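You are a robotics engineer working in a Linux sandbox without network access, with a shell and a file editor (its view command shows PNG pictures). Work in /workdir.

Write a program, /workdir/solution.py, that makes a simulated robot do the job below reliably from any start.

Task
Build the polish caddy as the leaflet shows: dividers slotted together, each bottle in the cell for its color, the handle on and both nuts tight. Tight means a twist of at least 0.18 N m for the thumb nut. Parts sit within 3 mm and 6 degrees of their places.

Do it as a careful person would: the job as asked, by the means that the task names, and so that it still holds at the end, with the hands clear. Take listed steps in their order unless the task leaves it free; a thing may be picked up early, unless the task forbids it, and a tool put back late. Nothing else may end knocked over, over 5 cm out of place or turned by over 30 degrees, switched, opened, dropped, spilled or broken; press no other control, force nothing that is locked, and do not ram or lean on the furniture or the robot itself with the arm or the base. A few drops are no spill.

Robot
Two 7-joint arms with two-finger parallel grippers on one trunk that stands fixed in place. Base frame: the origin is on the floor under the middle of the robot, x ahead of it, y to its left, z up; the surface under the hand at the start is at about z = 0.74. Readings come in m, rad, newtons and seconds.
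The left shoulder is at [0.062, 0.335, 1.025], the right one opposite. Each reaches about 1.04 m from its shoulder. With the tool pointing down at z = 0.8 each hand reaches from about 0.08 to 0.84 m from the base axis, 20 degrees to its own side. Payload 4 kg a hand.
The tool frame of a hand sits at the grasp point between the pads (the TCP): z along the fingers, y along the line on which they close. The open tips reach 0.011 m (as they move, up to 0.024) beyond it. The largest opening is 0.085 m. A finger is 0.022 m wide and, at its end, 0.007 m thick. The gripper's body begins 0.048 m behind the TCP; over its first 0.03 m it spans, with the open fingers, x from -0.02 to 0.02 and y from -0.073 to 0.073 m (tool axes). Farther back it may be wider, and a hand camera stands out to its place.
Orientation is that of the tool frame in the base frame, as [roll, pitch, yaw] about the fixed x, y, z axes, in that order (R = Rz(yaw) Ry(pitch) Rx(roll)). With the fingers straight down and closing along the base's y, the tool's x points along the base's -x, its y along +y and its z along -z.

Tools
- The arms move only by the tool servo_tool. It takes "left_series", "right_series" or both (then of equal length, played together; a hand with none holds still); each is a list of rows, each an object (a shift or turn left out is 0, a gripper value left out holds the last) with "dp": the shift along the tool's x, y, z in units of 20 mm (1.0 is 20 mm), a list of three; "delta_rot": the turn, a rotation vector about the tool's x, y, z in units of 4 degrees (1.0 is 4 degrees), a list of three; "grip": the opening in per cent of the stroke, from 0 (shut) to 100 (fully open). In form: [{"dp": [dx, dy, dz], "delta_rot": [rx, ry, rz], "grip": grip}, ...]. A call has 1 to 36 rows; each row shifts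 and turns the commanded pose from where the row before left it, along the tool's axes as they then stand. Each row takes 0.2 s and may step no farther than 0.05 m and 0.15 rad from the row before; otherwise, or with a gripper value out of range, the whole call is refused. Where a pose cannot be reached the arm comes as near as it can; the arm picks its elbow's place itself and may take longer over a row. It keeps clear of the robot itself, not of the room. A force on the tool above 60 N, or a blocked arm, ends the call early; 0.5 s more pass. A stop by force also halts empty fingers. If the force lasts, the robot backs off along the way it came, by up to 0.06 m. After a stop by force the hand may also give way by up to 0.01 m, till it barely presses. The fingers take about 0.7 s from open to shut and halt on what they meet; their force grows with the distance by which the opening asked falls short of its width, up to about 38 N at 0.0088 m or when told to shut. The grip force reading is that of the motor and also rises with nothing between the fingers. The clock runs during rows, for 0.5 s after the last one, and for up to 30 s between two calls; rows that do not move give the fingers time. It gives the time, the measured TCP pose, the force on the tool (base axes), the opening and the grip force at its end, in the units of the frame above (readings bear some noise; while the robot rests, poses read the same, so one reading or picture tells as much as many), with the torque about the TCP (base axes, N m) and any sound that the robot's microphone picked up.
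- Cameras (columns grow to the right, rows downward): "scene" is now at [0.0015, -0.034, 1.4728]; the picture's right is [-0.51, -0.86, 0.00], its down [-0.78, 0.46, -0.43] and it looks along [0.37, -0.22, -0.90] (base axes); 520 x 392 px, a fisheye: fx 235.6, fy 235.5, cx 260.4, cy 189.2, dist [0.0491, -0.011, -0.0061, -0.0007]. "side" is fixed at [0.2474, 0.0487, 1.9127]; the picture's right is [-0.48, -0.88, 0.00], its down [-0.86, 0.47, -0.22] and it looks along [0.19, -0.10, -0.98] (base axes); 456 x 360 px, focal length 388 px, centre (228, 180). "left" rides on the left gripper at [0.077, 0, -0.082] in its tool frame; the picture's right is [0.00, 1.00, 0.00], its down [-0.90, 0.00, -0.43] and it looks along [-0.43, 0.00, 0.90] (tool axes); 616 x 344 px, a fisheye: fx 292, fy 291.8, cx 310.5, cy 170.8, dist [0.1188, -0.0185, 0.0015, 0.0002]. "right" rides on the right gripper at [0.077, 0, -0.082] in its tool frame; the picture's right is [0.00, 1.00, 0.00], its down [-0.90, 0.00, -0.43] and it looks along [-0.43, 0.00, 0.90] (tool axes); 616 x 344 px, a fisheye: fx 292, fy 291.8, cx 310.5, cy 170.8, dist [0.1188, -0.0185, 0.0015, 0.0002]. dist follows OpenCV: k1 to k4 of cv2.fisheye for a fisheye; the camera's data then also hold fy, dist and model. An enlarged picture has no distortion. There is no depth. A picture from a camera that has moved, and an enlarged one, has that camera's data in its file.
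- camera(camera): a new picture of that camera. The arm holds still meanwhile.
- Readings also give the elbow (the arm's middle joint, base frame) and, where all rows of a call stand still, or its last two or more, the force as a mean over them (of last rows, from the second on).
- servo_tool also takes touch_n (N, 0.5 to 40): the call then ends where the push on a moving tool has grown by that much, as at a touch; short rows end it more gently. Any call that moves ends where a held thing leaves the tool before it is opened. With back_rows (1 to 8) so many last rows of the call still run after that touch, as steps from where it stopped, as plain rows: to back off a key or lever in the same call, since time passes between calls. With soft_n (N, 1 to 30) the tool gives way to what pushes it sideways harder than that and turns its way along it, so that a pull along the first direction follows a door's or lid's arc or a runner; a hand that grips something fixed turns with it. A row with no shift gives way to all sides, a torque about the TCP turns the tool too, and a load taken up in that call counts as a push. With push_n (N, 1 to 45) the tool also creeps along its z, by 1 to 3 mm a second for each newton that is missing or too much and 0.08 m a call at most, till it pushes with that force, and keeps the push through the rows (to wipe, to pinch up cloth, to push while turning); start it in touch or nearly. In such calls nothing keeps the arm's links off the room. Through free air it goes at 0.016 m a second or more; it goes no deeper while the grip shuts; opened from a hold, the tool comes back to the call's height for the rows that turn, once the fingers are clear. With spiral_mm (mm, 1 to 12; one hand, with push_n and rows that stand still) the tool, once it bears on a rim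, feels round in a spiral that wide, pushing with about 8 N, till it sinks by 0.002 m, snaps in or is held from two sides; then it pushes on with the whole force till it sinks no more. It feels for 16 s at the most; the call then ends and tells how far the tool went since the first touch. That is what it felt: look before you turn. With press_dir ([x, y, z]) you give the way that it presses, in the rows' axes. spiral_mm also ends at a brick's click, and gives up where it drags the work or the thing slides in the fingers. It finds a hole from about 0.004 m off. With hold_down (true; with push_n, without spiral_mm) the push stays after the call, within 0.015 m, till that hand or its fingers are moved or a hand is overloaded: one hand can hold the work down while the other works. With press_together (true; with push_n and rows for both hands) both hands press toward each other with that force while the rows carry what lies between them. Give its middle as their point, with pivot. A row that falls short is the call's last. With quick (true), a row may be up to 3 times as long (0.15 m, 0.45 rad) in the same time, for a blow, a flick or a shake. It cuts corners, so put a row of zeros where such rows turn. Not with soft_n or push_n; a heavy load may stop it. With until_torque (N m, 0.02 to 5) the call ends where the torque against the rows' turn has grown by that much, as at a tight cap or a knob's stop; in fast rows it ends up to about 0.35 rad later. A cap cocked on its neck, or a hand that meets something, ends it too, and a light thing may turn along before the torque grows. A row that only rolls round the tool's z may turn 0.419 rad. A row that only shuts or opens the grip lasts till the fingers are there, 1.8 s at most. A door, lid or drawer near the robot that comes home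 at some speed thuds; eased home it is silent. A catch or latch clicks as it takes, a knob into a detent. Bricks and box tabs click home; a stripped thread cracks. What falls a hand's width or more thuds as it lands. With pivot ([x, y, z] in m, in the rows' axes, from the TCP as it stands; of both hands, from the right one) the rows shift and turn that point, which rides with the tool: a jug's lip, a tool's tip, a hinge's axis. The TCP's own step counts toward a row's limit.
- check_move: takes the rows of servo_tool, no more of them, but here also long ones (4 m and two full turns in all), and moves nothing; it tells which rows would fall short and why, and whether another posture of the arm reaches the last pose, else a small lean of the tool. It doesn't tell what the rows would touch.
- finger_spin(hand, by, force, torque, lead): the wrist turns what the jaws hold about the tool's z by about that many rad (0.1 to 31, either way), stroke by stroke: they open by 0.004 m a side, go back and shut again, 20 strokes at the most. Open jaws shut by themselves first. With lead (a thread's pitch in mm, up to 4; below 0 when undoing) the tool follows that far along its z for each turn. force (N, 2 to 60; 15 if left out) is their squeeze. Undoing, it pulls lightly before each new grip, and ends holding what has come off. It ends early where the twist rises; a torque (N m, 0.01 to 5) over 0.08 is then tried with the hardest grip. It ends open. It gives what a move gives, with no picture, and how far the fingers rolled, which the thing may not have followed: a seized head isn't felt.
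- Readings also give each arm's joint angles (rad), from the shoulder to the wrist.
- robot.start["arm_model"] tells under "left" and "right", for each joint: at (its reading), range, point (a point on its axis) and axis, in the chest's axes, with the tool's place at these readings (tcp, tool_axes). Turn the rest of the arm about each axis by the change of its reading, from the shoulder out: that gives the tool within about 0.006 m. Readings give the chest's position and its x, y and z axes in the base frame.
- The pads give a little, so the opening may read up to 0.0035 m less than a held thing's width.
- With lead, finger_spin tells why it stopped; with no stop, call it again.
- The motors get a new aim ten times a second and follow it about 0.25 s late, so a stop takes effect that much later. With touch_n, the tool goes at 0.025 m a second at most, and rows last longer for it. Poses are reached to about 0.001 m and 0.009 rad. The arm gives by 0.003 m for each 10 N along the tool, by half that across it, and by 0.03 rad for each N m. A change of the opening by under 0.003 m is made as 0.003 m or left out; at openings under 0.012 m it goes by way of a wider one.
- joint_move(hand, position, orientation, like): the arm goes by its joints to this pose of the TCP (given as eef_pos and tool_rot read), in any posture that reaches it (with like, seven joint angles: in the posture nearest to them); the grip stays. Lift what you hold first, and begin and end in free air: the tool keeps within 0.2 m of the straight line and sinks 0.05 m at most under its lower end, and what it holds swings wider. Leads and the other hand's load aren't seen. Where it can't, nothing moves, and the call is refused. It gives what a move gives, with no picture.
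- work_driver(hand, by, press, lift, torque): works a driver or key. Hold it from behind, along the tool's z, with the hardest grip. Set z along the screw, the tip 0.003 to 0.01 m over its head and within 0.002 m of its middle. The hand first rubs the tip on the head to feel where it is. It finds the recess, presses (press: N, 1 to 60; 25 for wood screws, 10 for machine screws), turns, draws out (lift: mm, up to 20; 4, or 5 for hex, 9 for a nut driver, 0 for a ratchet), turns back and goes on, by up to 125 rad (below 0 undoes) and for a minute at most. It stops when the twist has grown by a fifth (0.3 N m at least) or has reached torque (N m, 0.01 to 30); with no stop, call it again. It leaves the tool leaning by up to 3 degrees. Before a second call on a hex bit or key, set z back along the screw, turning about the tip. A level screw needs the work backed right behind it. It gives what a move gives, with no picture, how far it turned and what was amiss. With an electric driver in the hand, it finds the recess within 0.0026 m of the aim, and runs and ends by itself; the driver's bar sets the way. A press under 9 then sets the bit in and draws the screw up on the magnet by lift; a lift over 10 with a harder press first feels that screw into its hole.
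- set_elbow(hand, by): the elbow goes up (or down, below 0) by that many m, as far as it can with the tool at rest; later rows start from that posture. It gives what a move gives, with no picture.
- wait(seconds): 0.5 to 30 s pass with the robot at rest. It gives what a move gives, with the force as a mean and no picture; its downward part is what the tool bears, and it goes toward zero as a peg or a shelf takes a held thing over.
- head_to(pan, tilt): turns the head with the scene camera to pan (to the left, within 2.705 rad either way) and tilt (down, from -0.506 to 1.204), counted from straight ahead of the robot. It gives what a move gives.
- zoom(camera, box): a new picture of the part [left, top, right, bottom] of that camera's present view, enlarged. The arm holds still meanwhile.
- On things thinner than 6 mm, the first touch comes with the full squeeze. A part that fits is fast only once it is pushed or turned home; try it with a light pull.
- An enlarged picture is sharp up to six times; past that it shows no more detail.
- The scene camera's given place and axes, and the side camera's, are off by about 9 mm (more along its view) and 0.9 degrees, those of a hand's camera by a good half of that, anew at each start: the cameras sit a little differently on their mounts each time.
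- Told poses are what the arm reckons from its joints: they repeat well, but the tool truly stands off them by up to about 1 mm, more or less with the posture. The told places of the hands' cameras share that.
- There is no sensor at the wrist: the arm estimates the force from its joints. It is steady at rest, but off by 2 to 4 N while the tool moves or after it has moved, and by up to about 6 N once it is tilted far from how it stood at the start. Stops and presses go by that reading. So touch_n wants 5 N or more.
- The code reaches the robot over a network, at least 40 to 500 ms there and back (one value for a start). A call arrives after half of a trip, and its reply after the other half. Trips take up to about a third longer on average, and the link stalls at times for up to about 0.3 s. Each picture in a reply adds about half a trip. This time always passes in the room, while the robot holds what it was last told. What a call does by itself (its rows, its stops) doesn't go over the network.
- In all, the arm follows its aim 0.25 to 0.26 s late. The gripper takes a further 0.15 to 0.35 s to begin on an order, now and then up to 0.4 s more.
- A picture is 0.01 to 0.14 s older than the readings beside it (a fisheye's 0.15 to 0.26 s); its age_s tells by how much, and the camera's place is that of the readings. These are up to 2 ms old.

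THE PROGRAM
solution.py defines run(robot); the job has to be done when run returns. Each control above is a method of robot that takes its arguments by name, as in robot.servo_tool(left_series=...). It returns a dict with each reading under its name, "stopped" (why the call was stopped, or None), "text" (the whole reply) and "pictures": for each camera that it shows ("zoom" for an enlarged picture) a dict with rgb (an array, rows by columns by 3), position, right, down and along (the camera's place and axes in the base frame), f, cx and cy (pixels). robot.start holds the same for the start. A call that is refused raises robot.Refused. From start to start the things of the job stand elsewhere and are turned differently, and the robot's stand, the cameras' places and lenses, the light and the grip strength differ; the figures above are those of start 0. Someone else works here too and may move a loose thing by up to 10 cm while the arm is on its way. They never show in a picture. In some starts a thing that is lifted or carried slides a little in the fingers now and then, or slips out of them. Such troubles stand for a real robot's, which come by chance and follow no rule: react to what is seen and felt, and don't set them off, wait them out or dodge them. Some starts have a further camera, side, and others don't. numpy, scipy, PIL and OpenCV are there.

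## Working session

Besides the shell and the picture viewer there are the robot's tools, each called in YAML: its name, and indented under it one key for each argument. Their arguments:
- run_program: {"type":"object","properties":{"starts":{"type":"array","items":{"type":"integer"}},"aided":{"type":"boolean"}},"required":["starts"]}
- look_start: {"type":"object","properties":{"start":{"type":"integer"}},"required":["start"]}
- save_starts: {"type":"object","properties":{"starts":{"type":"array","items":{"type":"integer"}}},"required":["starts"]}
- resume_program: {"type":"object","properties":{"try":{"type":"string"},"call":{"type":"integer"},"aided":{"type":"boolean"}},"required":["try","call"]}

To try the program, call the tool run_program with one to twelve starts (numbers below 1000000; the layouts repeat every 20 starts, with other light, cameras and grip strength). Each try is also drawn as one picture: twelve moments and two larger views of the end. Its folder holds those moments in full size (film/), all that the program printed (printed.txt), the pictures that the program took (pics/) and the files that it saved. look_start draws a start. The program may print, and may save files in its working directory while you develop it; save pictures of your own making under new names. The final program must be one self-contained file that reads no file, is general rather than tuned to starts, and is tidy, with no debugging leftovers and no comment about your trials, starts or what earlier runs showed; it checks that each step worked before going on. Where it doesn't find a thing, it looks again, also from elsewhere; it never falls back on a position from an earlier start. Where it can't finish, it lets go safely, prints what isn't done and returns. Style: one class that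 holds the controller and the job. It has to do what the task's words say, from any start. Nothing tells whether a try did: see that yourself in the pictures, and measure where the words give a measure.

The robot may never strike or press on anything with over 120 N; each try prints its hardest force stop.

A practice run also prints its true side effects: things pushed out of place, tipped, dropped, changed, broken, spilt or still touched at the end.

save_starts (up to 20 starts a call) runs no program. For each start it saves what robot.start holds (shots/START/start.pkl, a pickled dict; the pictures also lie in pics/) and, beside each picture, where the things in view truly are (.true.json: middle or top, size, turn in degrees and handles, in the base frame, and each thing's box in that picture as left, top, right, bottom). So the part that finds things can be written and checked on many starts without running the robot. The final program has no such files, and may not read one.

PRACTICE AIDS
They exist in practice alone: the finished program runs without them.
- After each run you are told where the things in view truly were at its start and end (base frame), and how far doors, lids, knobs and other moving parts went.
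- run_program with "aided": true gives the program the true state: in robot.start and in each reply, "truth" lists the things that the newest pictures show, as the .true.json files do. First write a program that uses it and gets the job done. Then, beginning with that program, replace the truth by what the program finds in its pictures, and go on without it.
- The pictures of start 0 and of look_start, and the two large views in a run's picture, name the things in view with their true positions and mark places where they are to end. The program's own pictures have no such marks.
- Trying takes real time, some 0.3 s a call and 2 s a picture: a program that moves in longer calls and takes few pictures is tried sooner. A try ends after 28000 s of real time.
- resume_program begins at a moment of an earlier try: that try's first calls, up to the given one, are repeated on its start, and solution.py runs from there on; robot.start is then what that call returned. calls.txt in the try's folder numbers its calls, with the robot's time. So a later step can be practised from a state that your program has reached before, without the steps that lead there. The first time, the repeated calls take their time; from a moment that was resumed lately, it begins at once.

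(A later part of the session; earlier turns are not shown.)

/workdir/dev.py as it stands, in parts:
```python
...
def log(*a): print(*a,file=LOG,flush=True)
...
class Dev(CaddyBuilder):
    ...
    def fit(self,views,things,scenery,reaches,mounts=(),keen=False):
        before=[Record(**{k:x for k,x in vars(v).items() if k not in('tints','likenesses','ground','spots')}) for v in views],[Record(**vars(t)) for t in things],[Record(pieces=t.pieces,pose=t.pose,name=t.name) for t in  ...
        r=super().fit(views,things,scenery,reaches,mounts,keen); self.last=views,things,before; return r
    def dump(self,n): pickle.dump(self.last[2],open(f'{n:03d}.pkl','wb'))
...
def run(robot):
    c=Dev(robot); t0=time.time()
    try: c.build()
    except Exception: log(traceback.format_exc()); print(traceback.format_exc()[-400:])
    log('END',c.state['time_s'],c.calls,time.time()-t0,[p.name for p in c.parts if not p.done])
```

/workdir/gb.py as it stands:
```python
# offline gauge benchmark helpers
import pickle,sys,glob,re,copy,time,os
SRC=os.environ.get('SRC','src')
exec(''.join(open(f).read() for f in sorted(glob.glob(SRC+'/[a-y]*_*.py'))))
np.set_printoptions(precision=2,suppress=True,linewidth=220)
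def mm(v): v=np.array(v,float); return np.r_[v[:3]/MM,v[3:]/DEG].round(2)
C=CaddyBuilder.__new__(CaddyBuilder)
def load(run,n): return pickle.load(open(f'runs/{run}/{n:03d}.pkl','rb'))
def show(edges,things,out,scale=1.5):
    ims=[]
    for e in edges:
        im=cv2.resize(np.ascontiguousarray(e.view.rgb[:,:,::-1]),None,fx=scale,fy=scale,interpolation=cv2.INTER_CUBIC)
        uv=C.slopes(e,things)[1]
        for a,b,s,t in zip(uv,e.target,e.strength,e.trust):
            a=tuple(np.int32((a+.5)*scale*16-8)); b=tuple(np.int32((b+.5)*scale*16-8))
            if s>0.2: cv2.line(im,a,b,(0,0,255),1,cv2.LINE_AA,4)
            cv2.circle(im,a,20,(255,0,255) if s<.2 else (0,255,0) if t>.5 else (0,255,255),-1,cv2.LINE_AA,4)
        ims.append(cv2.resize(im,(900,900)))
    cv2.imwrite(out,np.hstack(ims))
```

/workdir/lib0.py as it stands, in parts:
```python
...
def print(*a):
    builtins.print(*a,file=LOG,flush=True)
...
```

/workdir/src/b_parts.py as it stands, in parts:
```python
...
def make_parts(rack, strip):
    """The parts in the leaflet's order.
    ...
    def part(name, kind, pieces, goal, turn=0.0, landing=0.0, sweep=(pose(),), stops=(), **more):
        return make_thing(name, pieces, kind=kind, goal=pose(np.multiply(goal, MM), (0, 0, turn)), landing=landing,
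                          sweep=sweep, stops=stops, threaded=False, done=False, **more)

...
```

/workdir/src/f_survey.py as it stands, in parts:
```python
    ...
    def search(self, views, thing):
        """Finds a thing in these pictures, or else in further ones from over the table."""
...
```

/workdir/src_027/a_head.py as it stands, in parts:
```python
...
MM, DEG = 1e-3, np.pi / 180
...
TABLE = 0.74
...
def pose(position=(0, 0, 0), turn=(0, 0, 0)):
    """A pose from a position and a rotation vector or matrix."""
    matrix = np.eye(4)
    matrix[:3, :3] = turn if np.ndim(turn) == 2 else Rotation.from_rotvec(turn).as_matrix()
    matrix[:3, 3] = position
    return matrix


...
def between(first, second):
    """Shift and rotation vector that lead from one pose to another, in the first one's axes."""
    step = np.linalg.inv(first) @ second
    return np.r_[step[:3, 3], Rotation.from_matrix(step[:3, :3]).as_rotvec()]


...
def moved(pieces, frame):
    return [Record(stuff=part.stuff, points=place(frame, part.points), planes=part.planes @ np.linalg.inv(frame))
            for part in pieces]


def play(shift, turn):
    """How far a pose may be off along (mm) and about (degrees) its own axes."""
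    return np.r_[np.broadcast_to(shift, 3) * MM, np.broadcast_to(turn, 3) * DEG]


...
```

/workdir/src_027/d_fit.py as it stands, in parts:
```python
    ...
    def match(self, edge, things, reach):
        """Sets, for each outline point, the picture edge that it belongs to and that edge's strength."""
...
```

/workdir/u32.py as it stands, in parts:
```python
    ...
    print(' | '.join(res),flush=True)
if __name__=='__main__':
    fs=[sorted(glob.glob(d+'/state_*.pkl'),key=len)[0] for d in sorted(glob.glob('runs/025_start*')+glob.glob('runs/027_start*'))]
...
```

View /tmp/a.png

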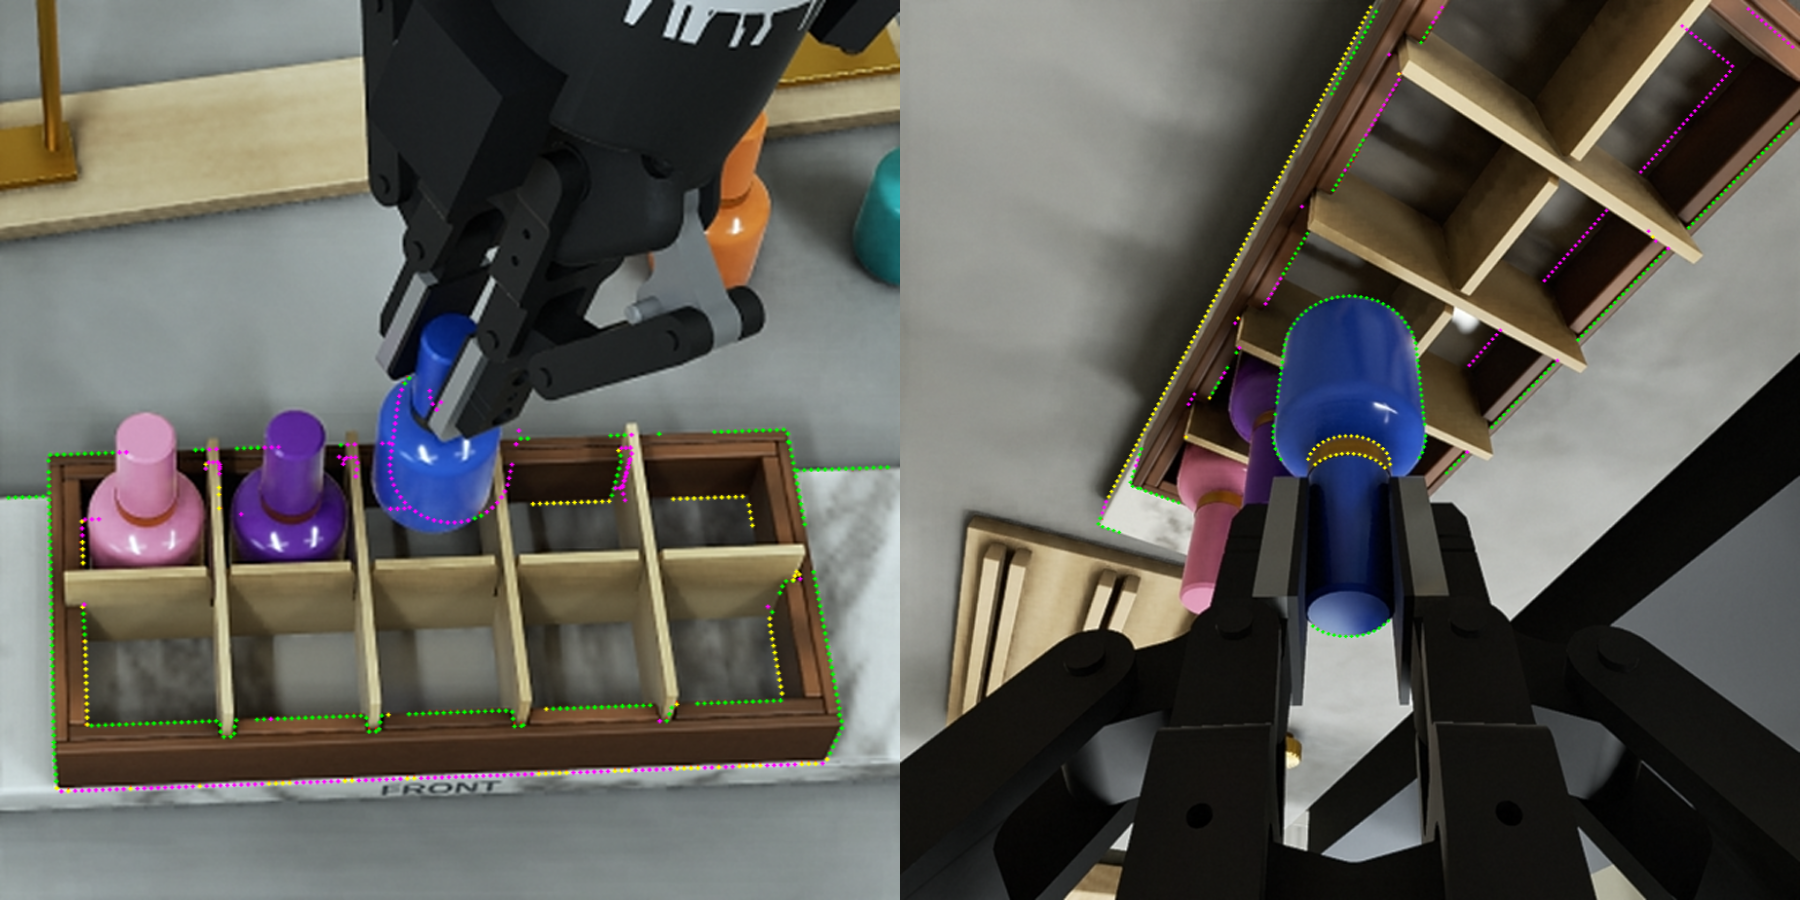

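```bash
cd /workdir; cat >> gb.py <<'EOF'
def gauges(run):
    """(n, name, stage, base shift, body shift, rel, outcome) from a log"""
    out=[]; name=None; seq=[]
    for l in open(f'runs/{run}/log.txt'):
        if l.startswith('PLAN'): name=re.search(r't\d+ (.*?) at',l)[1]; seq=[]
        m=re.match(r'\s+\[(\d+)\] #\d+ gauge (\w+) base ([\d.]+)/(\d+) \[(.*?)\] body ([\d.]+)/(\d+) \[(.*?)\] rel \[(.*?)\]',l)
        if m:
            g=Record(run=run,n=int(m[1]),name=name,ok=m[2]=='ok',bm=float(m[3]),base=np.array(m[5].split(),float),pm=float(m[6]),body=np.array(m[8].split(),float),rel=np.array(m[9].split(),float),stage=len(seq)+1,res=None,prev=seq[-1] if seq else None)
            g.kind=[k for k in('long','short','bottle','handle','nut') if k in name][0]
            seq.append(g); out.append(g)
        if ' insert ' in l:
            for g in seq: g.res='True' in l; g.h=float(l.split()[-1])
            seq=[]
        if l.startswith('  sits'):
            for g in seq: g.stage='s'; g.res='True' in l
            seq=[]
    return out
RUNS=[f'029_start{i}' for i in range(40,52) if i!=49]
EOF
python3 - <<'EOF'
from gb import *
G=[g for r in RUNS for g in gauges(r)]
for kind in('long','short','bottle','handle','nut'):
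  for st in (1,2,3,'s'):
    g=[x for x in G if x.kind==kind and x.stage==st]
    if not g: continue
    B=np.array([x.base for x in g]); P=np.array([x.body for x in g]); R=np.array([x.rel for x in g])
    print(kind,st,len(g),'fail',sum(x.res==False for x in g),'base rms',np.sqrt((B**2).mean(0)),'max',np.abs(B).max(0),'body rms',np.sqrt((P**2).mean(0))[[0,1,2,4]], 'rel rms' if st=='s' else '',np.sqrt((R**2).mean(0)) if st=='s' else '')
for x in G:
    if x.stage==2 and (np.abs(x.base[:3]).max()>1.2): print(x.run,x.n,x.name,x.base,x.body,x.res)
EOF
```

```text
long 1 11 fail 0 base rms [0.32 0.82 0.5  0.09] max [0.47 1.25 0.91 0.19] body rms [0.53 0.45 0.78 0.96]  
long 2 11 fail 0 base rms [0.15 0.23 0.28 0.04] max [0.24 0.47 0.49 0.08] body rms [0.18 0.07 0.62 0.21]  
long 3 11 fail 0 base rms [0.18 0.14 0.21 0.05] max [0.26 0.34 0.41 0.08] body rms [0.11 0.06 0.3  0.2 ]  
long s 11 fail 0 base rms [0.31 0.18 0.53 0.07] max [0.64 0.25 0.93 0.12] body rms [0.53 0.67 0.82 0.19] rel rms [0.39 0.66 0.41 0.98 0.25 0.17]
short 1 96 fail 52 base rms [0.65 0.66 0.67 0.08] max [2.   1.79 3.32 0.24] body rms [0.74 0.35 0.81 1.22]  
short 2 96 fail 52 base rms [0.48 0.43 0.54 0.08] max [1.7  1.21 1.06 0.39] body rms [0.3  0.11 0.65 0.45]  
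short 3 95 fail 51 base rms [0.34 0.27 0.69 0.06] max [2.04 1.03 2.16 0.16] body rms [0.74 0.08 0.57 0.96]  
short s 44 fail 0 base rms [0.42 0.5  0.6  0.07] max [1.38 1.42 1.5  0.16] body rms [0.52 0.41 0.95 0.48] rel rms [0.32 0.49 0.79 0.49 0.48 0.19]
bottle 1 111 fail 7 base rms [1.11 0.89 1.05 0.16] max [4.5  2.23 4.84 0.63] body rms [0.7  0.37 0.93 0.68]  
bottle 2 111 fail 7 base rms [0.99 0.46 1.2  0.13] max [4.59 1.81 4.49 0.61] body rms [0.44 0.11 0.51 0.35]  
bottle s 104 fail 0 base rms [0.53 0.41 0.8  0.12] max [2.53 2.08 2.17 0.7 ] body rms [0.62 0.66 0.76 0.21] rel rms [0.76 0.7  1.06 0.26 0.24 0.29]
handle 1 11 fail 1 base rms [0.51 0.53 0.88 0.09] max [1.01 1.16 1.4  0.18] body rms [0.38 0.4  0.82 0.3 ]  
handle 2 11 fail 1 base rms [0.23 0.22 0.9  0.06] max [0.57 0.44 1.31 0.12] body rms [0.18 0.04 0.43 0.15]  
handle s 10 fail 0 base rms [0.31 0.31 0.75 0.08] max [0.47 0.75 1.1  0.15] body rms [0.45 0.36 0.47 0.09] rel rms [0.48 0.38 0.75 0.13 0.17 0.17]
nut 1 31 fail 11 base rms [0.89 0.82 0.29 0.2 ] max [2.   2.01 0.75 0.64] body rms [0.71 0.26 0.24 0.11]  
nut 2 30 fail 10 base rms [0.23 0.45 0.45 0.14] max [0.6  1.64 0.73 0.57] body rms [0.41 0.26 0.17 0.11]  
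nut s 20 fail 0 base rms [0.65 0.58 0.35 0.12] max [1.27 1.13 0.81 0.29] body rms [1.29 0.46 0.95 0.55] rel rms [0.74 0.28 1.   0.51 0.52 0.17]
029_start40 158 white bottle [ 0.1  -0.   -1.46  0.05] [-0.11 -0.02  0.04 -0.03  0.22  0.02] True
029_start40 164 black bottle [ 0.18 -0.17 -1.58  0.1 ] [-0.01  0.17 -0.06  0.14  0.06  0.  ] True
029_start40 200 handle [-0.31  0.14 -1.31  0.  ] [ 0.16 -0.02 -0.22  0.03  0.2  -0.02] True
029_start42 55 blue bottle [-3.05 -1.19 -2.78 -0.24] [ 0.47 -0.01 -0.54 -0.02 -0.29  0.01] False
029_start42 57 blue bottle [-4.54 -1.56 -3.95 -0.51] [ 0.59 -0.09 -0.73 -0.14 -0.43  0.02] False
029_start42 59 blue bottle [-2.38 -1.81 -2.88 -0.19] [ 0.79  0.   -0.94 -0.18 -0.58 -0.01] False
029_start42 61 blue bottle [-3.24 -0.93 -2.99 -0.4 ] [ 0.89  0.03 -1.04  0.07 -0.65 -0.  ] False
029_start42 63 blue bottle [-3.07 -1.48 -3.15 -0.37] [ 0.6   0.02 -0.68 -0.08 -0.44 -0.  ] False
029_start42 65 blue bottle [-4.59 -1.27 -4.02 -0.61] [ 0.91 -0.06 -1.07 -0.14 -0.62  0.  ] False
029_start42 67 blue bottle [-3.11 -1.31 -3.22 -0.45] [ 1.05  0.01 -1.22 -0.11 -0.82  0.02] False
029_start42 82 black bottle [ 0.72 -1.   -4.49 -0.05] [-0.36 -0.18  1.09 -0.52 -0.47 -0.01] True
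029_start42 118 handle [-0.22  0.11 -1.24 -0.03] [ 0.02  0.01  0.01 -0.08 -0.05  0.  ] True
029_start43 32 short divider 3 [-1.31  0.19  0.37  0.39] [-1.67 -0.12 -1.38  0.38  0.56 -0.03] False
029_start43 34 short divider 3 [-1.7   0.09  0.24  0.29] [-1.02 -0.16 -2.52 -0.2   0.34 -0.08] False
029_start44 70 black bottle [ 0.32  0.47 -1.27 -0.01] [ 0.02  0.02 -0.03 -0.09 -0.35  0.  ] True
029_start45 67 white bottle [-3.37 -0.41  0.16  0.15] [ 0.51 -0.11 -0.88 -0.2  -0.19  0.  ] True
029_start45 79 red bottle [ 0.08 -0.07 -1.43 -0.04] [ 0.03  0.05 -0.07  0.37 -0.06  0.  ] True
029_start46 52 purple bottle [ 0.47 -0.54 -1.35 -0.01] [ 0.15 -0.04 -0.14  0.11 -0.02 -0.  ] True
029_start47 19 short divider 2 [-1.3   0.78 -0.31  0.06] [-0.43 -0.06  2.52  0.01  0.36  0.  ] True
029_start47 41 short divider 3 [ 0.56  1.21 -0.52 -0.07] [-0.29  0.1   1.91  0.06  0.1   0.11] True
029_start47 61 purple bottle [-0.02  0.19 -1.26  0.15] [-0.33  0.03  0.28  0.15  0.04 -0.02] True
029_start48 52 purple bottle [ 0.33  0.03 -1.47  0.01] [-0.13  0.42 -0.02  0.34  0.13  0.02] True
029_start48 58 blue bottle [ 2.12 -0.39 -1.39  0.09] [-0.04 -0.06 -0.09 -0.03  0.05  0.03] True
029_start48 70 black bottle [ 0.13  0.4  -1.61 -0.11] [-0.43 -0.01  0.34 -0.02  0.18 -0.  ] True
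029_start50 22 short divider 2 [ 1.38  0.87  0.82 -0.12] [ 0.44  0.05 -1.13 -0.14 -0.63 -0.09] True
029_start50 49 purple bottle [ 0.1  -0.46 -1.6  -0.05] [-0.22  0.08 -0.05 -0.03  0.17  0.02] True
029_start51 52 blue bottle [ 0.26  0.08 -1.24  0.08] [ 1.65 -0.16 -1.64 -0.35 -1.01 -0.07] True
029_start51 58 white bottle [ 0.25  0.28 -1.46  0.05] [ 0.85  0.12 -1.21  0.11 -0.08 -0.  ] True
029_start51 70 red bottle [ 0.15 -0.17 -1.57 -0.02] [ 0.24  0.02 -0.21 -0.17 -0.37 -0.  ] True
029_start51 107 nut 1 [ 0.16 -1.64  0.49  0.57] [ 0.25  0.12 -0.09 -0.02 -0.04 -0.01] True
```

```bash
cd /workdir; cat > gb1.py <<'EOF'
from gb import *
from multiprocessing import Pool
PARTS={p.name:p for p in make_parts(None,None)}
def procrustes(a,b):
    R=Rotation.align_vectors(b-b.mean(0),a-a.mean(0))[0].as_matrix(); return pose(b.mean(0)-R@a.mean(0),R)
def refit(g,variant):
    views,(base,body),scen,reaches=load(g.run,g.n); part=PARTS[g.name]
    offset=procrustes(np.vstack([p.points for p in part.pieces]),np.vstack([p.points for p in body.pieces]))
    pivot=body.pose; b0=base.pose
    if 'z' in variant: base.play=play((5,5,0.3),(0.1,0.1,2))
    if 'Z' in variant: base.play=play((5,5,0.1),(0.05,0.05,2))
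    if 'd' in variant:
        on=[t for t in scen if 'divider' in t.name and np.abs((np.linalg.inv(base.pose)@t.pose-PARTS[t.name].goal)[:3,3]).max()<0.005]
        base.pieces=sum((moved(t.pieces,PARTS[t.name].goal) for t in on),base.pieces); scen=[t for t in scen if not any(t is o for o in on)]
    if 'b' in variant:
        on=[t for t in scen if ('bottle' in t.name or t.name=='handle') and np.abs((np.linalg.inv(base.pose)@t.pose-PARTS[t.name].goal)[:3,3]).max()<0.005]
        base.pieces=sum((moved(t.pieces,np.linalg.inv(base.pose)@t.pose) for t in on),base.pieces); scen=[t for t in scen if not any(t is o for o in on)]
    if 'v' in variant:
        for v in views[:-1]: v.play=play((1.5,1.5,3),0.15)
    if 'w' in variant: views[-1].weight=2
    C.fit(views,[base,body],scen,reaches)
    return Record(base=base.pose,part=body.pose@offset,hold=np.linalg.inv(pivot)@body.pose@offset,pivot=pivot,bm=base.match,pm=body.match,views=[mm(between(a.pose,b.pose)) for a,b in zip(load(g.run,g.n)[0],views)])
def job(a):
    g,variant=a; return (g.run,g.n),refit(g,variant)
def chosen():
    G=[g for r in RUNS for g in gauges(r)]; seen={}; out=[]
    for g in G:
        if g.stage==2 and g.prev.ok and g.ok and not(g.run=='029_start43' and g.n in(32,34)):
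            k=(g.run,g.name); seen[k]=seen.get(k,0)+1
            if seen[k]<=2 and (g.kind!='bottle' or (g.n+int(g.run[-2:]))%2 or np.abs(g.base[:3]).max()>1.2): out.append(g)
    return G,out
def rel(part,base,pp):
    gl=min((base@part.goal@s for s in part.symmetries),key=lambda f:-f[:3,0]@pp[:3,0]); return gl
def report(variant,out):
    R=pickle.load(open(f'/tmp/gb_{variant}.pkl','rb')); line=f'{variant:6s}'
    for kind in('long','short','bottle','handle','nut'):
        E=[];Z=[]
        for g in out:
            if g.kind!=kind: continue
            a,b=R[g.run,g.prev.n],R[g.run,g.n]; part=PARTS[g.name]
            pa=b.pivot@a.hold; ea=mm(between(a.base@part.goal,pa)); eb=mm(between(b.base@part.goal,b.part)); E.append((ea-eb)[:3]); Z.append((b.base[2,3]-TABLE)/MM)
        E=np.array(E); d=np.hypot(E[:,0],E[:,1]); line+=f' | {kind} rms {np.sqrt((E**2).mean(0))} p90 {np.percentile(d,90):.2f} max {d.max():.1f} z{np.mean(Z):.2f}'
    print(line,flush=True)
if __name__=='__main__':
    G,out=chosen(); todo=[x for g in out for x in(g.prev,g)]
    for variant in sys.argv[1:]:
        if not os.path.exists(f'/tmp/gb_{variant}.pkl'):
            with Pool(2) as p: R=dict(p.map(job,[(g,variant) for g in todo],8))
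            pickle.dump(R,open(f'/tmp/gb_{variant}.pkl','wb'))
        report(variant,out)
EOF
export OMP_NUM_THREADS=1 OPENBLAS_NUM_THREADS=1; time python3 gb1.py 0 z d zd
```

```text
0      | long rms [0.28 0.28 0.44] p90 0.63 max 0.7 z-0.09 | short rms [0.25 0.52 0.54] p90 1.00 max 1.5 z0.37 | bottle rms [1.17 0.5  1.09] p90 1.80 max 4.9 z-0.96 | handle rms [0.4  0.27 0.28] p90 0.74 max 0.9 z-0.68 | nut rms [0.42 0.41 0.28] p90 0.86 max 1.5 z0.42
z      | long rms [0.28 0.28 0.41] p90 0.58 max 0.7 z-0.08 | short rms [0.26 0.39 0.48] p90 0.88 max 1.3 z0.21 | bottle rms [0.48 0.56 0.53] p90 1.17 max 2.6 z-0.27 | handle rms [0.38 0.3  0.32] p90 0.63 max 0.9 z-0.45 | nut rms [0.4  0.39 0.28] p90 0.82 max 1.5 z0.28
d      | long rms [0.28 0.28 0.44] p90 0.63 max 0.7 z-0.09 | short rms [0.34 0.77 0.87] p90 1.36 max 2.0 z0.53 | bottle rms [0.45 0.59 0.64] p90 1.09 max 2.7 z-0.28 | handle rms [0.33 0.29 0.48] p90 0.72 max 0.8 z-0.46 | nut rms [0.42 0.41 0.4 ] p90 0.93 max 1.5 z0.37
zd     | long rms [0.28 0.28 0.41] p90 0.58 max 0.7 z-0.08 | short rms [0.28 0.36 0.37] p90 0.77 max 1.1 z0.40 | bottle rms [0.42 0.55 0.47] p90 0.83 max 2.6 z-0.13 | handle rms [0.36 0.3  0.37] p90 0.66 max 0.9 z-0.27 | nut rms [0.41 0.4  0.26] p90 0.91 max 1.5 z0.28
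real	4m37.036s
user	8m36.745s
sys	0m26.783s
```

```bash
cd /workdir; export OMP_NUM_THREADS=1 OPENBLAS_NUM_THREADS=1; time python3 gb1.py Z Zd Zdb zdv Zdv Zdbv Zdw
```

```text
Z      | long rms [0.26 0.26 0.4 ] p90 0.51 max 0.6 z-0.03 | short rms [0.22 0.24 0.37] p90 0.47 max 0.8 z0.05 | bottle rms [0.36 0.59 0.42] p90 1.14 max 2.6 z-0.04 | handle rms [0.36 0.3  0.29] p90 0.65 max 0.9 z-0.08 | nut rms [0.43 0.4  0.27] p90 0.85 max 1.4 z0.10
Zd     | long rms [0.26 0.26 0.4 ] p90 0.51 max 0.6 z-0.03 | short rms [0.24 0.3  0.32] p90 0.58 max 1.2 z0.11 | bottle rms [0.42 0.54 0.4 ] p90 0.86 max 2.4 z-0.03 | handle rms [0.36 0.3  0.31] p90 0.66 max 0.9 z-0.05 | nut rms [0.42 0.4  0.25] p90 0.94 max 1.4 z0.10
Zdb    | long rms [0.26 0.26 0.4 ] p90 0.51 max 0.6 z-0.03 | short rms [0.24 0.3  0.32] p90 0.58 max 1.2 z0.11 | bottle rms [0.45 0.56 0.39] p90 1.06 max 2.5 z-0.02 | handle rms [0.33 0.3  0.28] p90 0.66 max 0.8 z-0.03 | nut rms [0.45 0.39 0.24] p90 0.92 max 1.5 z0.10
zdv    | long rms [0.26 0.28 0.42] p90 0.61 max 0.7 z-0.06 | short rms [0.22 0.35 0.4 ] p90 0.66 max 1.0 z0.40 | bottle rms [0.41 0.55 0.44] p90 0.88 max 2.5 z-0.15 | handle rms [0.43 0.28 0.45] p90 0.81 max 0.9 z-0.22 | nut rms [0.4  0.41 0.24] p90 0.82 max 1.5 z0.31
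Zdv    | long rms [0.28 0.27 0.37] p90 0.53 max 0.6 z-0.03 | short rms [0.23 0.31 0.34] p90 0.57 max 1.2 z0.11 | bottle rms [0.41 0.54 0.41] p90 0.80 max 2.4 z-0.03 | handle rms [0.43 0.28 0.36] p90 0.82 max 0.9 z-0.04 | nut rms [0.41 0.42 0.26] p90 0.81 max 1.4 z0.10
Zdbv   | long rms [0.28 0.27 0.37] p90 0.53 max 0.6 z-0.03 | short rms [0.23 0.31 0.34] p90 0.57 max 1.2 z0.11 | bottle rms [0.46 0.56 0.38] p90 1.13 max 2.4 z-0.02 | handle rms [0.43 0.31 0.34] p90 0.86 max 0.9 z-0.03 | nut rms [0.44 0.39 0.25] p90 0.92 max 1.4 z0.10
Still running in the background as job /tmp/bash_jobs.1000/35b26bc891e6 (pid 24994).
```

```bash
cd /workdir; sleep 60; cat /tmp/bash_jobs.1000/35b26bc891e6/stdout | tail -1; python3 - <<'EOF'
from gb import *
import itertools
for r in RUNS+[f'027_start{i}' for i in range(0,32) if os.path.exists(f'runs/027_start{i}/log.txt')]:
    G=gauges(r); line=r[4:]+': '
    for name,gs in itertools.groupby(G,lambda g:g.name):
        gs=[g for g in gs if g.stage==1]
        if gs and gs[0].kind in('short','nut','long','handle'): line+=gs[0].kind[0]+':'+','.join('ok' if g.res else f'{getattr(g,"h",-1):.0f}' for g in gs[:6])+' '
    print(line)
EOF
```

```text
Zdw    | long rms [0.25 0.27 0.33] p90 0.61 max 0.7 z-0.02 | short rms [0.2  0.25 0.45] p90 0.53 max 0.6 z0.05 | bottle rms [0.41 0.5  0.49] p90 0.73 max 2.3 z-0.01 | handle rms [0.25 0.29 0.21] p90 0.58 max 0.7 z-0.01 | nut rms [0.46 0.35 0.22] p90 0.83 max 1.4 z0.04
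start40: l:ok s:ok s:ok s:ok s:19,19,18,19,18,24 h:ok n:13,13,ok n:ok 
start41: l:ok s:24,ok s:ok s:ok s:ok h:22,ok n:ok n:13,13,ok 
start42: l:ok s:23,ok s:ok s:ok s:ok h:ok n:ok n:ok 
start43: l:ok s:ok s:ok s:30,25,22,22,22,22 s:ok h:ok n:ok n:ok 
start44: l:ok s:ok s:ok s:25,ok s:22,ok h:ok n:ok n:22,14,14,ok 
start45: l:ok s:24,ok s:24,ok s:ok s:23,ok h:ok n:ok n:ok 
start46: l:ok s:ok s:ok s:ok s:ok 
start47: l:ok s:ok s:ok s:ok s:ok h:ok n:ok n:13,14,14,ok 
start48: l:ok s:ok s:ok s:ok s:24,27,ok h:ok n:ok n:ok 
start50: l:ok s:ok s:19,ok s:ok s:ok h:ok n:ok n:ok 
start51: l:ok s:ok s:ok s:ok s:ok h:ok n:53,ok n:ok 
start0: l:ok s:ok n:ok n:ok 
start1: l:ok s:ok s:ok n:53,53,53,53,53,53 n:ok 
start2: l:ok s:ok s:ok n:ok n:ok 
start4: l:ok s:24,ok 
start5: l:ok s:6,7,7,7,7,24 n:ok n:ok 
start6: l:24,ok n:ok n:ok 
```

```bash
cd /workdir; for a in "40 nut.1" "41 nut.2" "47 nut.2" "44 nut.2"; do set -- $a; echo "== $a"; awk "/PLAN.* $2 at/{c++} /insert True/{if(c){print; exit}} c>=1" runs/029_start$1/log.txt | cut -c1-170 | grep -v "stopped in"; done
```

```text
== 40 nut.1
PLAN #1565 t2059 nut 1 at (421.8,182.7,-0.0,8.2) left g0/1 w26 lean 15 effort 7.9 
  [203] #1570 confirm nut 1 True 0.41/147 moved [-0.05 -0.81  0.33]
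  [204] #1573 confirm nut 1 True 0.42/143 moved [0.21 0.15 0.77]
  #1576 pick True 0.026
  [205] #1583 gauge ok base 0.79/485 [-0.59 -1.04  0.13 -0.07] body 0.55/56 [-0.31 -0.17 -0.11 -0.02 -0.05  0.03] rel [ 0.31  1.43 52.54 -0.04  0.38  0.11]
      lower [-0.4  -0.84 -0.41  0.06  0.19 -0.09]
      lower [-0.19  0.77  0.57 -0.05 -0.33 -0.04]
      lower [-0.31 -0.14  0.6  -0.01  0.13 -0.09]
  [206] #1590 gauge ok base 0.82/473 [-0.57  0.22  0.11 -0.16] body 0.53/40 [-0.52 -0.46 -0.26 -0.03 -0.19  0.02] rel [-0.4   0.69 22.13  0.03  0.06  0.24]
      lower [ 0.27 -1.25 -0.41  0.1  -0.    0.25]
      lower [ 0.21  0.94 -0.08  0.1  -0.    0.25]
      lower [ 0.04 -0.61 -0.14 -0.04 -0.06 -0.3 ]
      lower [ 0.28  0.71  0.11 -0.02 -0.06 -0.19]
      lower [-0.92  0.09  0.21  0.17 -0.06  0.25]
      lower [ 0.61 -0.82 -0.19 -0.4   0.06 -0.13]
      lower [-0.54  0.42 -0.51  0.24 -0.06 -0.13]
      lower [ -3.3    0.43 -11.05  -0.17  -0.    -0.13]
  #1599 insert False height 13.3
  [207] #1604 gauge ok base 0.83/467 [ 0.65 -0.24  0.09  0.1 ] body 0.56/59 [ 0.45 -0.14 -0.22  0.07 -0.03 -0.03] rel [ 0.03 -0.47 52.88 -0.07  0.1  -0.43]
      lower [ 0.57 -0.4   0.91  0.03 -0.1  -0.06]
      lower [-0.96  0.15 -0.24  0.12  0.42 -0.17]
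      lower [ 0.78 -0.09  0.45  0.03 -0.1  -0.06]
  [208] #1611 gauge ok base 0.82/509 [-0.1  -0.08  0.5   0.06] body 0.65/44 [-0.27  0.16 -0.24 -0.08 -0.19  0.02] rel [-0.61 -0.52 22.09 -0.07  0.15 -0.01]
      lower [-0.66 -0.45  0.09 -0.06 -0.15  0.02]
      lower [ 0.82  0.35 -0.5  -0.18 -0.15  0.02]
      lower [-1.14 -0.28  0.11  0.03  0.36 -0.09]
      lower [ 0.6   0.39  0.28 -0.06 -0.15  0.02]
      lower [ 0.43 -0.65 -0.09 -0.06 -0.15  0.02]
      lower [-0.35  0.04 -0.3   0.15  0.25  0.36]
      lower [ 0.3   0.56 -0.26 -0.07  0.19 -0.25]
      lower [ -2.37   0.12 -10.72  -0.05  -0.33  -0.14]
  #1620 insert False height 13.2
  [209] #1625 gauge ok base 0.83/465 [ 0.08 -0.07  0.09 -0.05] body 0.51/59 [ 1.07 -0.01 -0.21  0.06 -0.09 -0.03] rel [-0.25  0.11 51.88  0.01  0.54  0.23]
      lower [-0.25 -0.   -0.6   0.25 -0.03  0.22]
      lower [-0.09 -0.19  0.29 -0.24  0.03 -0.11]
      lower [ 0.3   0.62  0.19  0.38 -0.03  0.28]
  [210] #1632 gauge ok base 0.79/520 [-0.4  -0.08  0.65  0.06] body 0.49/42 [-0.29  0.16 -0.05 -0.02 -0.04  0.01] rel [ 1.41 -0.55 21.81  0.17 -0.1  -0.4 ]
      lower [ 0.01 -0.57  0.08  0.25  0.1  -0.16]
      lower [ 0.25  0.59 -0.29 -0.25  0.16 -0.04]
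      lower [ 0.79  0.45  0.3  -0.43 -0.13 -0.1 ]
      lower [-1.36 -0.72  0.12  0.25  0.16 -0.16]
      lower [ 0.73  0.57  0.31  0.17 -0.3   0.23]
      lower [-0.15 -0.16 -0.7  -0.19  0.27  0.4 ]
      lower [ 0.22  0.3   0.03  0.05 -0.3  -0.27]
      lower [-1.75 -0.71 -4.83  0.11  0.1  -0.27]
  #1641 insert True height 6.7
== 41 nut.2
PLAN #1251 t1796 nut 2 at (411.7,302.9,-0.0,9.5) left g0/1 w26 lean 15 effort 6.0 
  [133] #1256 confirm nut 2 True 0.48/149 moved [ 0.59 -0.2   0.24]
  [134] #1259 confirm nut 2 True 0.48/144 moved [-0.31 -0.22  0.13]
  #1262 pick True 0.0264
  [135] #1269 gauge ok base 0.88/477 [-0.11  0.24  0.47  0.03] body 0.74/80 [-0.81 -0.48 -0.47  0.08 -0.08 -0.02] rel [ 0.17  1.55 53.98  0.11  0.24  0.25]
      lower [-0.36  0.63  0.04  0.08  0.16 -0.38]
      lower [-0.04 -0.15  0.47  0.33  0.1   0.12]
      lower [-0.04 -0.27  0.16 -0.26 -0.24  0.34]
  [136] #1276 gauge ok base 0.86/530 [ 0.21 -0.03  0.54 -0.03] body 0.66/45 [-0.35  0.3  -0.2  -0.11 -0.14  0.02] rel [-0.37 -0.09 22.14 -0.42  0.38 -0.23]
      lower [-0.41  0.14 -0.31  0.23  0.14  0.11]
      lower [-0.23 -0.05  0.57  0.1   0.14 -0.39]
      lower [ 0.59  0.25 -1.09 -0.27  0.08  0.22]
      lower [ -2.51   0.38 -10.93   0.26  -0.37   0.22]
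  #1281 insert False height 13.2
  [137] #1286 gauge ok base 0.88/478 [-0.1   0.14  0.29  0.05] body 0.78/79 [ 0.66 -0.22 -0.18 -0.05 -0.16  0.01] rel [ 0.52  0.35 52.39  0.07  0.56 -0.2 ]
      lower [ 0.3   0.84 -0.43  0.04 -0.11 -0.32]
      lower [ 0.3  -0.2  -0.53 -0.28  0.01  0.23]
      lower [-0.72 -0.47  0.77 -0.01  0.29 -0.1 ]
  [138] #1293 gauge ok base 0.87/561 [ 0.12 -0.15  0.59 -0.03] body 0.69/43 [-0.05  0.14 -0.06 -0.09 -0.15  0.03] rel [-1.75  0.09 22.08 -0.13 -0.12  0.14]
      lower [ 0.46  0.79 -0.01 -0.11  0.11 -0.1 ]
      lower [ 0.14 -0.37 -0.03  0.45  0.06  0.29]
      lower [-0.68  0.05  0.08 -0.23 -0.4  -0.1 ]
      lower [ 0.02 -0.15 -0.31 -0.11  0.11 -0.1 ]
      lower [ 0.51 -0.01  0.6  -0.11  0.11 -0.1 ]
      lower [ -2.07  -0.43 -10.61  -0.03   0.23   0.18]
  #1300 insert False height 13.1
  [139] #1305 gauge ok base 0.87/469 [0.02 0.07 0.51 0.04] body 0.52/78 [ 1.25  0.1  -0.4  -0.04 -0.16  0.01] rel [ 0.86  0.41 52.74  0.37  0.07 -0.1 ]
      lower [-0.92  0.52  0.62  0.04 -0.01  0.23]
      lower [ 0.34  0.55 -0.33  0.04  0.11  0.23]
      lower [ 0.24 -0.35 -0.19 -0.08  0.1  -0.27]
  [140] #1312 gauge ok base 0.87/524 [-0.05 -0.05  0.43 -0.03] body 0.58/44 [-0.08  0.18 -0.05 -0.02 -0.01  0.02] rel [ 1.31  0.06 21.89 -0.06 -0.03  0.3 ]
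      lower [ 0.58 -0.22 -0.24 -0.15 -0.37  0.11]
      lower [-1.18 -0.44  0.62 -0.03 -0.03  0.11]
      lower [ 0.93  0.66 -1.06 -0.03  0.2   0.11]
      lower [ 0.31 -0.28  0.86 -0.28 -0.31 -0.39]
      lower [-0.58 -0.04 -0.36  0.47  0.2   0.05]
      lower [-1.44 -0.19 -5.71  0.05  0.09 -0.  ]
  #1319 insert True height 7.5
== 47 nut.2
PLAN #1145 t1877 nut 2 at (319.7,274.5,0.0,-5.0) left g0/1 w26 lean 15 effort 7.7 
  [136] #1150 confirm nut 2 True 0.41/148 moved [ 0.38 -1.22  0.06]
  [137] #1153 confirm nut 2 True 0.41/144 moved [-0.4   0.08 -0.45]
  #1156 pick True 0.0265
  [138] #1163 gauge ok base 0.85/448 [ 1.68  0.73 -0.1   0.26] body 0.40/60 [-1.18  0.26 -0.06  0.01 -0.1  -0.  ] rel [ 0.52  0.82 53.54  0.05  0.23 -0.02]
      lower [-0.25 -0.72 -0.16  0.32  0.17  0.12]
      lower [ 0.68  0.04  0.52  0.08 -0.23  0.12]
      lower [-0.75  0.36  0.18 -0.18  0.46  0.23]
  [139] #1170 gauge ok base 0.91/513 [ 0.03 -0.27  0.47 -0.11] body 0.48/41 [-1.53 -0.05 -0.04  0.01 -0.01  0.  ] rel [-1.94 -0.55 22.2  -0.26 -0.48 -0.07]
      lower [ 0.1  -0.68 -0.29  0.03 -0.15  0.02]
      lower [ 0.45  0.75 -0.07  0.03 -0.15  0.02]
      lower [ 0.29 -0.68 -0.44  0.03 -0.15  0.02]
      lower [-1.19  0.59  1.09  0.    0.36 -0.54]
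      lower [ 0.56 -0.01 -0.31  0.08 -0.15  0.02]
      lower [ -2.02  -0.5  -10.38   0.08  -0.15   0.02]
  #1177 insert False height 12.6
  [140] #1182 gauge ok base 0.86/434 [-0.08 -0.11 -0.13 -0.03] body 0.45/65 [ 1.97 -0.44 -0.17  0.1  -0.07 -0.01] rel [ 2.69  0.7  52.18 -0.21  0.1  -0.15]
      lower [-1.01 -0.31  0.7   0.36  0.18 -0.02]
      lower [ 1.03  0.2  -0.55 -0.25 -0.1   0.09]
      lower [-0.49  0.13  0.88  0.12 -0.33 -0.02]
  [141] #1189 gauge ok base 0.89/509 [-0.04  0.22  0.5   0.08] body 0.58/39 [-0.47  0.09 -0.22 -0.12 -0.19  0.04] rel [-2.28  0.14 22.09  0.02  0.39 -0.1 ]
      lower [-0.33  0.42 -0.06 -0.21  0.3   0.2 ]
      lower [ 0.04 -0.56 -0.16  0.27  0.13  0.03]
      lower [ 0.86  0.77  0.25 -0.01 -0.38 -0.36]
      lower [-0.39 -0.74 -0.56 -0.21  0.36  0.2 ]
      lower [-0.35  0.56  0.05  0.13 -0.39  0.2 ]
      lower [ -3.14  -0.01 -10.8   -0.2    0.02  -0.19]
  #1196 insert False height 13.5
  [142] #1201 gauge ok base 0.84/500 [-0.13 -0.37  0.12 -0.03] body 0.39/66 [ 0.71 -0.16 -0.15 -0.01 -0.16 -0.  ] rel [-0.6  -0.53 52.92 -0.2   0.26  0.27]
      lower [ 0.   -0.29  0.83 -0.05  0.14  0.18]
      lower [-0.13 -0.42  0.14 -0.05  0.26  0.18]
      lower [ 0.44  1.04 -0.22  0.23 -0.37 -0.32]
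  [143] #1208 gauge ok base 0.90/499 [0.24 0.52 0.26 0.03] body 0.61/43 [-0.23  0.26 -0.16 -0.09 -0.13  0.02] rel [ 1.14 -0.7  22.2   0.19  0.4   0.29]
      lower [-0.4  -0.48  0.45 -0.15  0.17  0.22]
      lower [ 0.25  0.27  0.08 -0.03  0.17  0.22]
      lower [-0.34 -0.71 -0.18  0.16  0.05 -0.39]
      lower [ 0.38  0.63 -0.16  0.26 -0.46  0.23]
      lower [-0.01 -0.35  0.35 -0.28  0.23 -0.28]
      lower [ -2.75  -0.69 -12.05  -0.28   0.17  -0.28]
  #1214 insert False height 14.0
  [144] #1219 gauge ok base 0.86/438 [-0.07 -0.38 -0.13  0.02] body 0.44/63 [-0.63  0.11 -0.19 -0.1  -0.18  0.04] rel [ 1.22 -0.15 52.82 -0.24  0.07 -0.22]
      lower [-0.1  -0.37  0.43 -0.29 -0.07 -0.17]
      lower [ 0.34  0.6  -0.81  0.38 -0.19  0.16]
      lower [-0.01 -0.42  0.41 -0.3  -0.07 -0.23]
  [145] #1226 gauge ok base 0.89/495 [-0.02 -0.03  0.37 -0.01] body 0.60/41 [ 0.16 -0.09 -0.26 -0.08 -0.19  0.02] rel [-0.54 -0.34 21.98 -0.3   0.14  0.27]
      lower [ 0.4   0.46 -0.26  0.33  0.14  0.2 ]
      lower [-0.38  0.24  0.35 -0.27  0.37 -0.14]
      lower [ 0.08 -0.61 -0.17  0.23 -0.31  0.26]
      lower [ 0.29  0.18 -1.05 -0.27 -0.14 -0.13]
      lower [-0.7  -0.11  0.74  0.3   0.14 -0.36]
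      lower [ 0.43  0.42  0.45 -0.23 -0.03  0.31]
      lower [ 0.27 -0.31 -0.53 -0.23 -0.09  0.25]
      lower [-0.92 -0.82 -4.77  0.2   0.14  0.14]
  #1235 insert True height 6.9
== 44 nut.2
PLAN #1152 t1767 nut 2 at (491.1,49.6,0.0,23.9) right g0/1 w26 lean 15 effort 6.3 
  [129] #1158 confirm nut 2 True 0.59/147 moved [ 1.19 -0.78 -1.17]
  [130] #1161 confirm nut 2 True 0.59/144 moved [ 0.26  0.14 -0.48]
  #1164 pick True 0.0268
  #1165 LOST nut 2 (491.8,49.7,123.4,152.2)
  TRAVEL right False [-252.2    11.88   13.31   36.2     0.39  136.33] [ 25.  50. -48.  76.  52.  74.  72.]
   rest right [ 25.  50. -48.  76.  52.  74.  72.] [-55.  20. -12.  77. -21.  98. -59.]
  [131] #1178 inspect (480.5,28.2,9.2,-39.7) -> (486.1,44.1,14.2,143.0) tilt 89 match 0.91 merit 1.31
  [132] #1181 inspect (491.1,49.6,0.0,23.9) -> (486.2,44.0,14.1,143.5) tilt 89 match 0.93 merit 1.32
  rummage nut 2 True (486.2,44.0,13.3,-145.5) tilt 90 on None 35s
PLAN #1181 t1815 nut 2 at (486.2,44.0,13.3,-145.5) right g1/1 w26 lean 45 effort 26.2 stop (428.0,-146.0,0.0,-40.0) tilt 0 11s
  [134] #1186 confirm nut 2 True 0.44/135 moved [ 0.  -1.4  0. ]
  [135] #1189 confirm nut 2 True 0.44/135 moved [ 0.    0.31 -0.  ]
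  #1192 pick True 0.026
      lower [-14.04   0.47 -14.69   0.23  -0.09  -0.09]
  [136] #1211 inspect (434.3,-144.2,5.1,117.6) -> (426.9,-146.0,1.2,-106.0) tilt 2 match 0.91 merit 1.44
  [137] #1214 inspect (384.4,-134.8,74.8,-93.7) -> (426.8,-146.0,1.2,-91.0) tilt 1 match 0.91 merit 1.42
  [138] #1217 inspect (491.1,49.6,0.0,23.9) -> (533.4,53.3,49.7,140.1) tilt 128 match 0.07 merit -0.17
  rummage nut 2 True (426.7,-146.3,0.0,46.3) tilt 0 on None 43s
PLAN #1217 t1902 nut 2 at (426.7,-146.3,0.0,46.3) right g0/1 w26 lean 15 effort 5.8 
  [140] #1222 confirm nut 2 True 0.46/148 moved [ 0.47 -0.71  0.46]
  [141] #1225 confirm nut 2 True 0.50/145 moved [ 0.39 -0.33 -0.24]
  #1228 pick True 0.0264
  [142] #1235 gauge ok base 0.88/502 [-0.36 -1.    0.33  0.12] body 0.37/74 [ 1.54 -0.26  0.12  0.02 -0.07  0.  ] rel [ 0.93 -0.66 51.98  0.01  0.13 -0.21]
      lower [-0.86  0.68 -0.37 -0.01 -0.19 -0.29]
      lower [-0.17 -0.61  0.07 -0.23  0.27  0.21]
      lower [-0.02  0.73  0.34  0.14 -0.24  0.32]
  [143] #1242 gauge FAIL base 0.88/542 [ 0.46 -0.23  0.29 -0.05] body 0.26/45 [-0.18  0.1  -0.03 -0.01 -0.04  0.01] rel [ 0.13 -0.67 22.09  0.04  0.15 -0.18]
  #1242 insert False height 22.4
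  [144] #1247 gauge ok base 0.88/507 [ 0.08 -0.18  0.3  -0.  ] body 0.45/75 [-0.07 -0.36  0.19  0.03 -0.11 -0.01] rel [-0.12 -0.01 52.9   0.06  0.24 -0.23]
      lower [ 0.06  0.19  0.53  0.36 -0.07 -0.4 ]
      lower [-0.64 -0.03  0.92 -0.29  0.05  0.21]
      lower [ 1.13 -0.47 -1.21 -0.29  0.05  0.21]
  [145] #1254 gauge ok base 0.88/617 [ 0.16 -0.21  0.46 -0.03] body 0.32/47 [-0.09 -0.04 -0.02  0.01 -0.02 -0.01] rel [ 0.08  0.18 23.22 -0.25 -0.08 -0.11]
      lower [-0.02  0.4  -0.22  0.18 -0.09 -0.33]
      lower [ 0.4  -0.06  0.6   0.07 -0.09  0.17]
      lower [-0.33  0.32 -0.66  0.08 -0.03 -0.05]
      lower [ -3.38  -0.1  -11.23   0.07  -0.03  -0.11]
  #1259 insert False height 14.0
  [146] #1264 gauge ok base 0.88/514 [-0.13  0.17  0.19 -0.02] body 0.61/78 [-0.22  0.12  0.12 -0.03 -0.07  0.  ] rel [-1.83  0.03 52.5   0.05  0.09  0.11]
      lower [-0.62 -0.08 -0.04 -0.22  0.31  0.33]
      lower [ 1.04 -0.09 -0.58  0.03 -0.03 -0.06]
      lower [-0.56 -0.12  0.56  0.02 -0.03 -0.12]
  [147] #1271 gauge ok base 0.89/610 [ 0.3  -0.06  0.4  -0.04] body 0.45/44 [-0.41  0.44 -0.04 -0.03 -0.05  0.02] rel [ 0.46 -0.44 21.12  0.05  0.1   0.13]
      lower [-0.54  0.44 -0.39  0.01 -0.1  -0.14]
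      lower [ 0.32 -0.14  0.21  0.06 -0.1   0.3 ]
      lower [ 0.24 -0.45 -0.19  0.01 -0.1  -0.14]
      lower [ -2.66  -0.6  -11.94   0.01  -0.1   -0.14]
  #1275 insert False height 13.8
  [148] #1280 gauge ok base 0.87/521 [0.08 0.34 0.38 0.1 ] body 0.56/77 [-0.24 -0.4   0.03  0.   -0.06  0.01] rel [ 0.68  1.26 52.29 -0.05  0.13  0.04]
      lower [ 0.48  0.54 -0.3  -0.06 -0.13 -0.02]
      lower [ 0.18  0.2  -0.32  0.02  0.56 -0.13]
      lower [-0.15 -0.23  0.28  0.1  -0.13  0.42]
  [149] #1287 gauge ok base 0.88/594 [-0.09 -0.45  0.43 -0.07] body 0.44/47 [-0.14 -0.07  0.05  0.01 -0.03  0.02] rel [-1.07 -0.74 21.94  0.02  0.18 -0.39]
      lower [-0.66  0.09  0.17  0.   -0.18 -0.07]
      lower [ 0.83  0.01 -0.32  0.   -0.18 -0.07]
      lower [-0.18  0.07  0.25 -0.34  0.28 -0.07]
      lower [-0.72 -0.01 -4.15  0.29  0.39  0.32]
  #1292 insert True height 6.2
```

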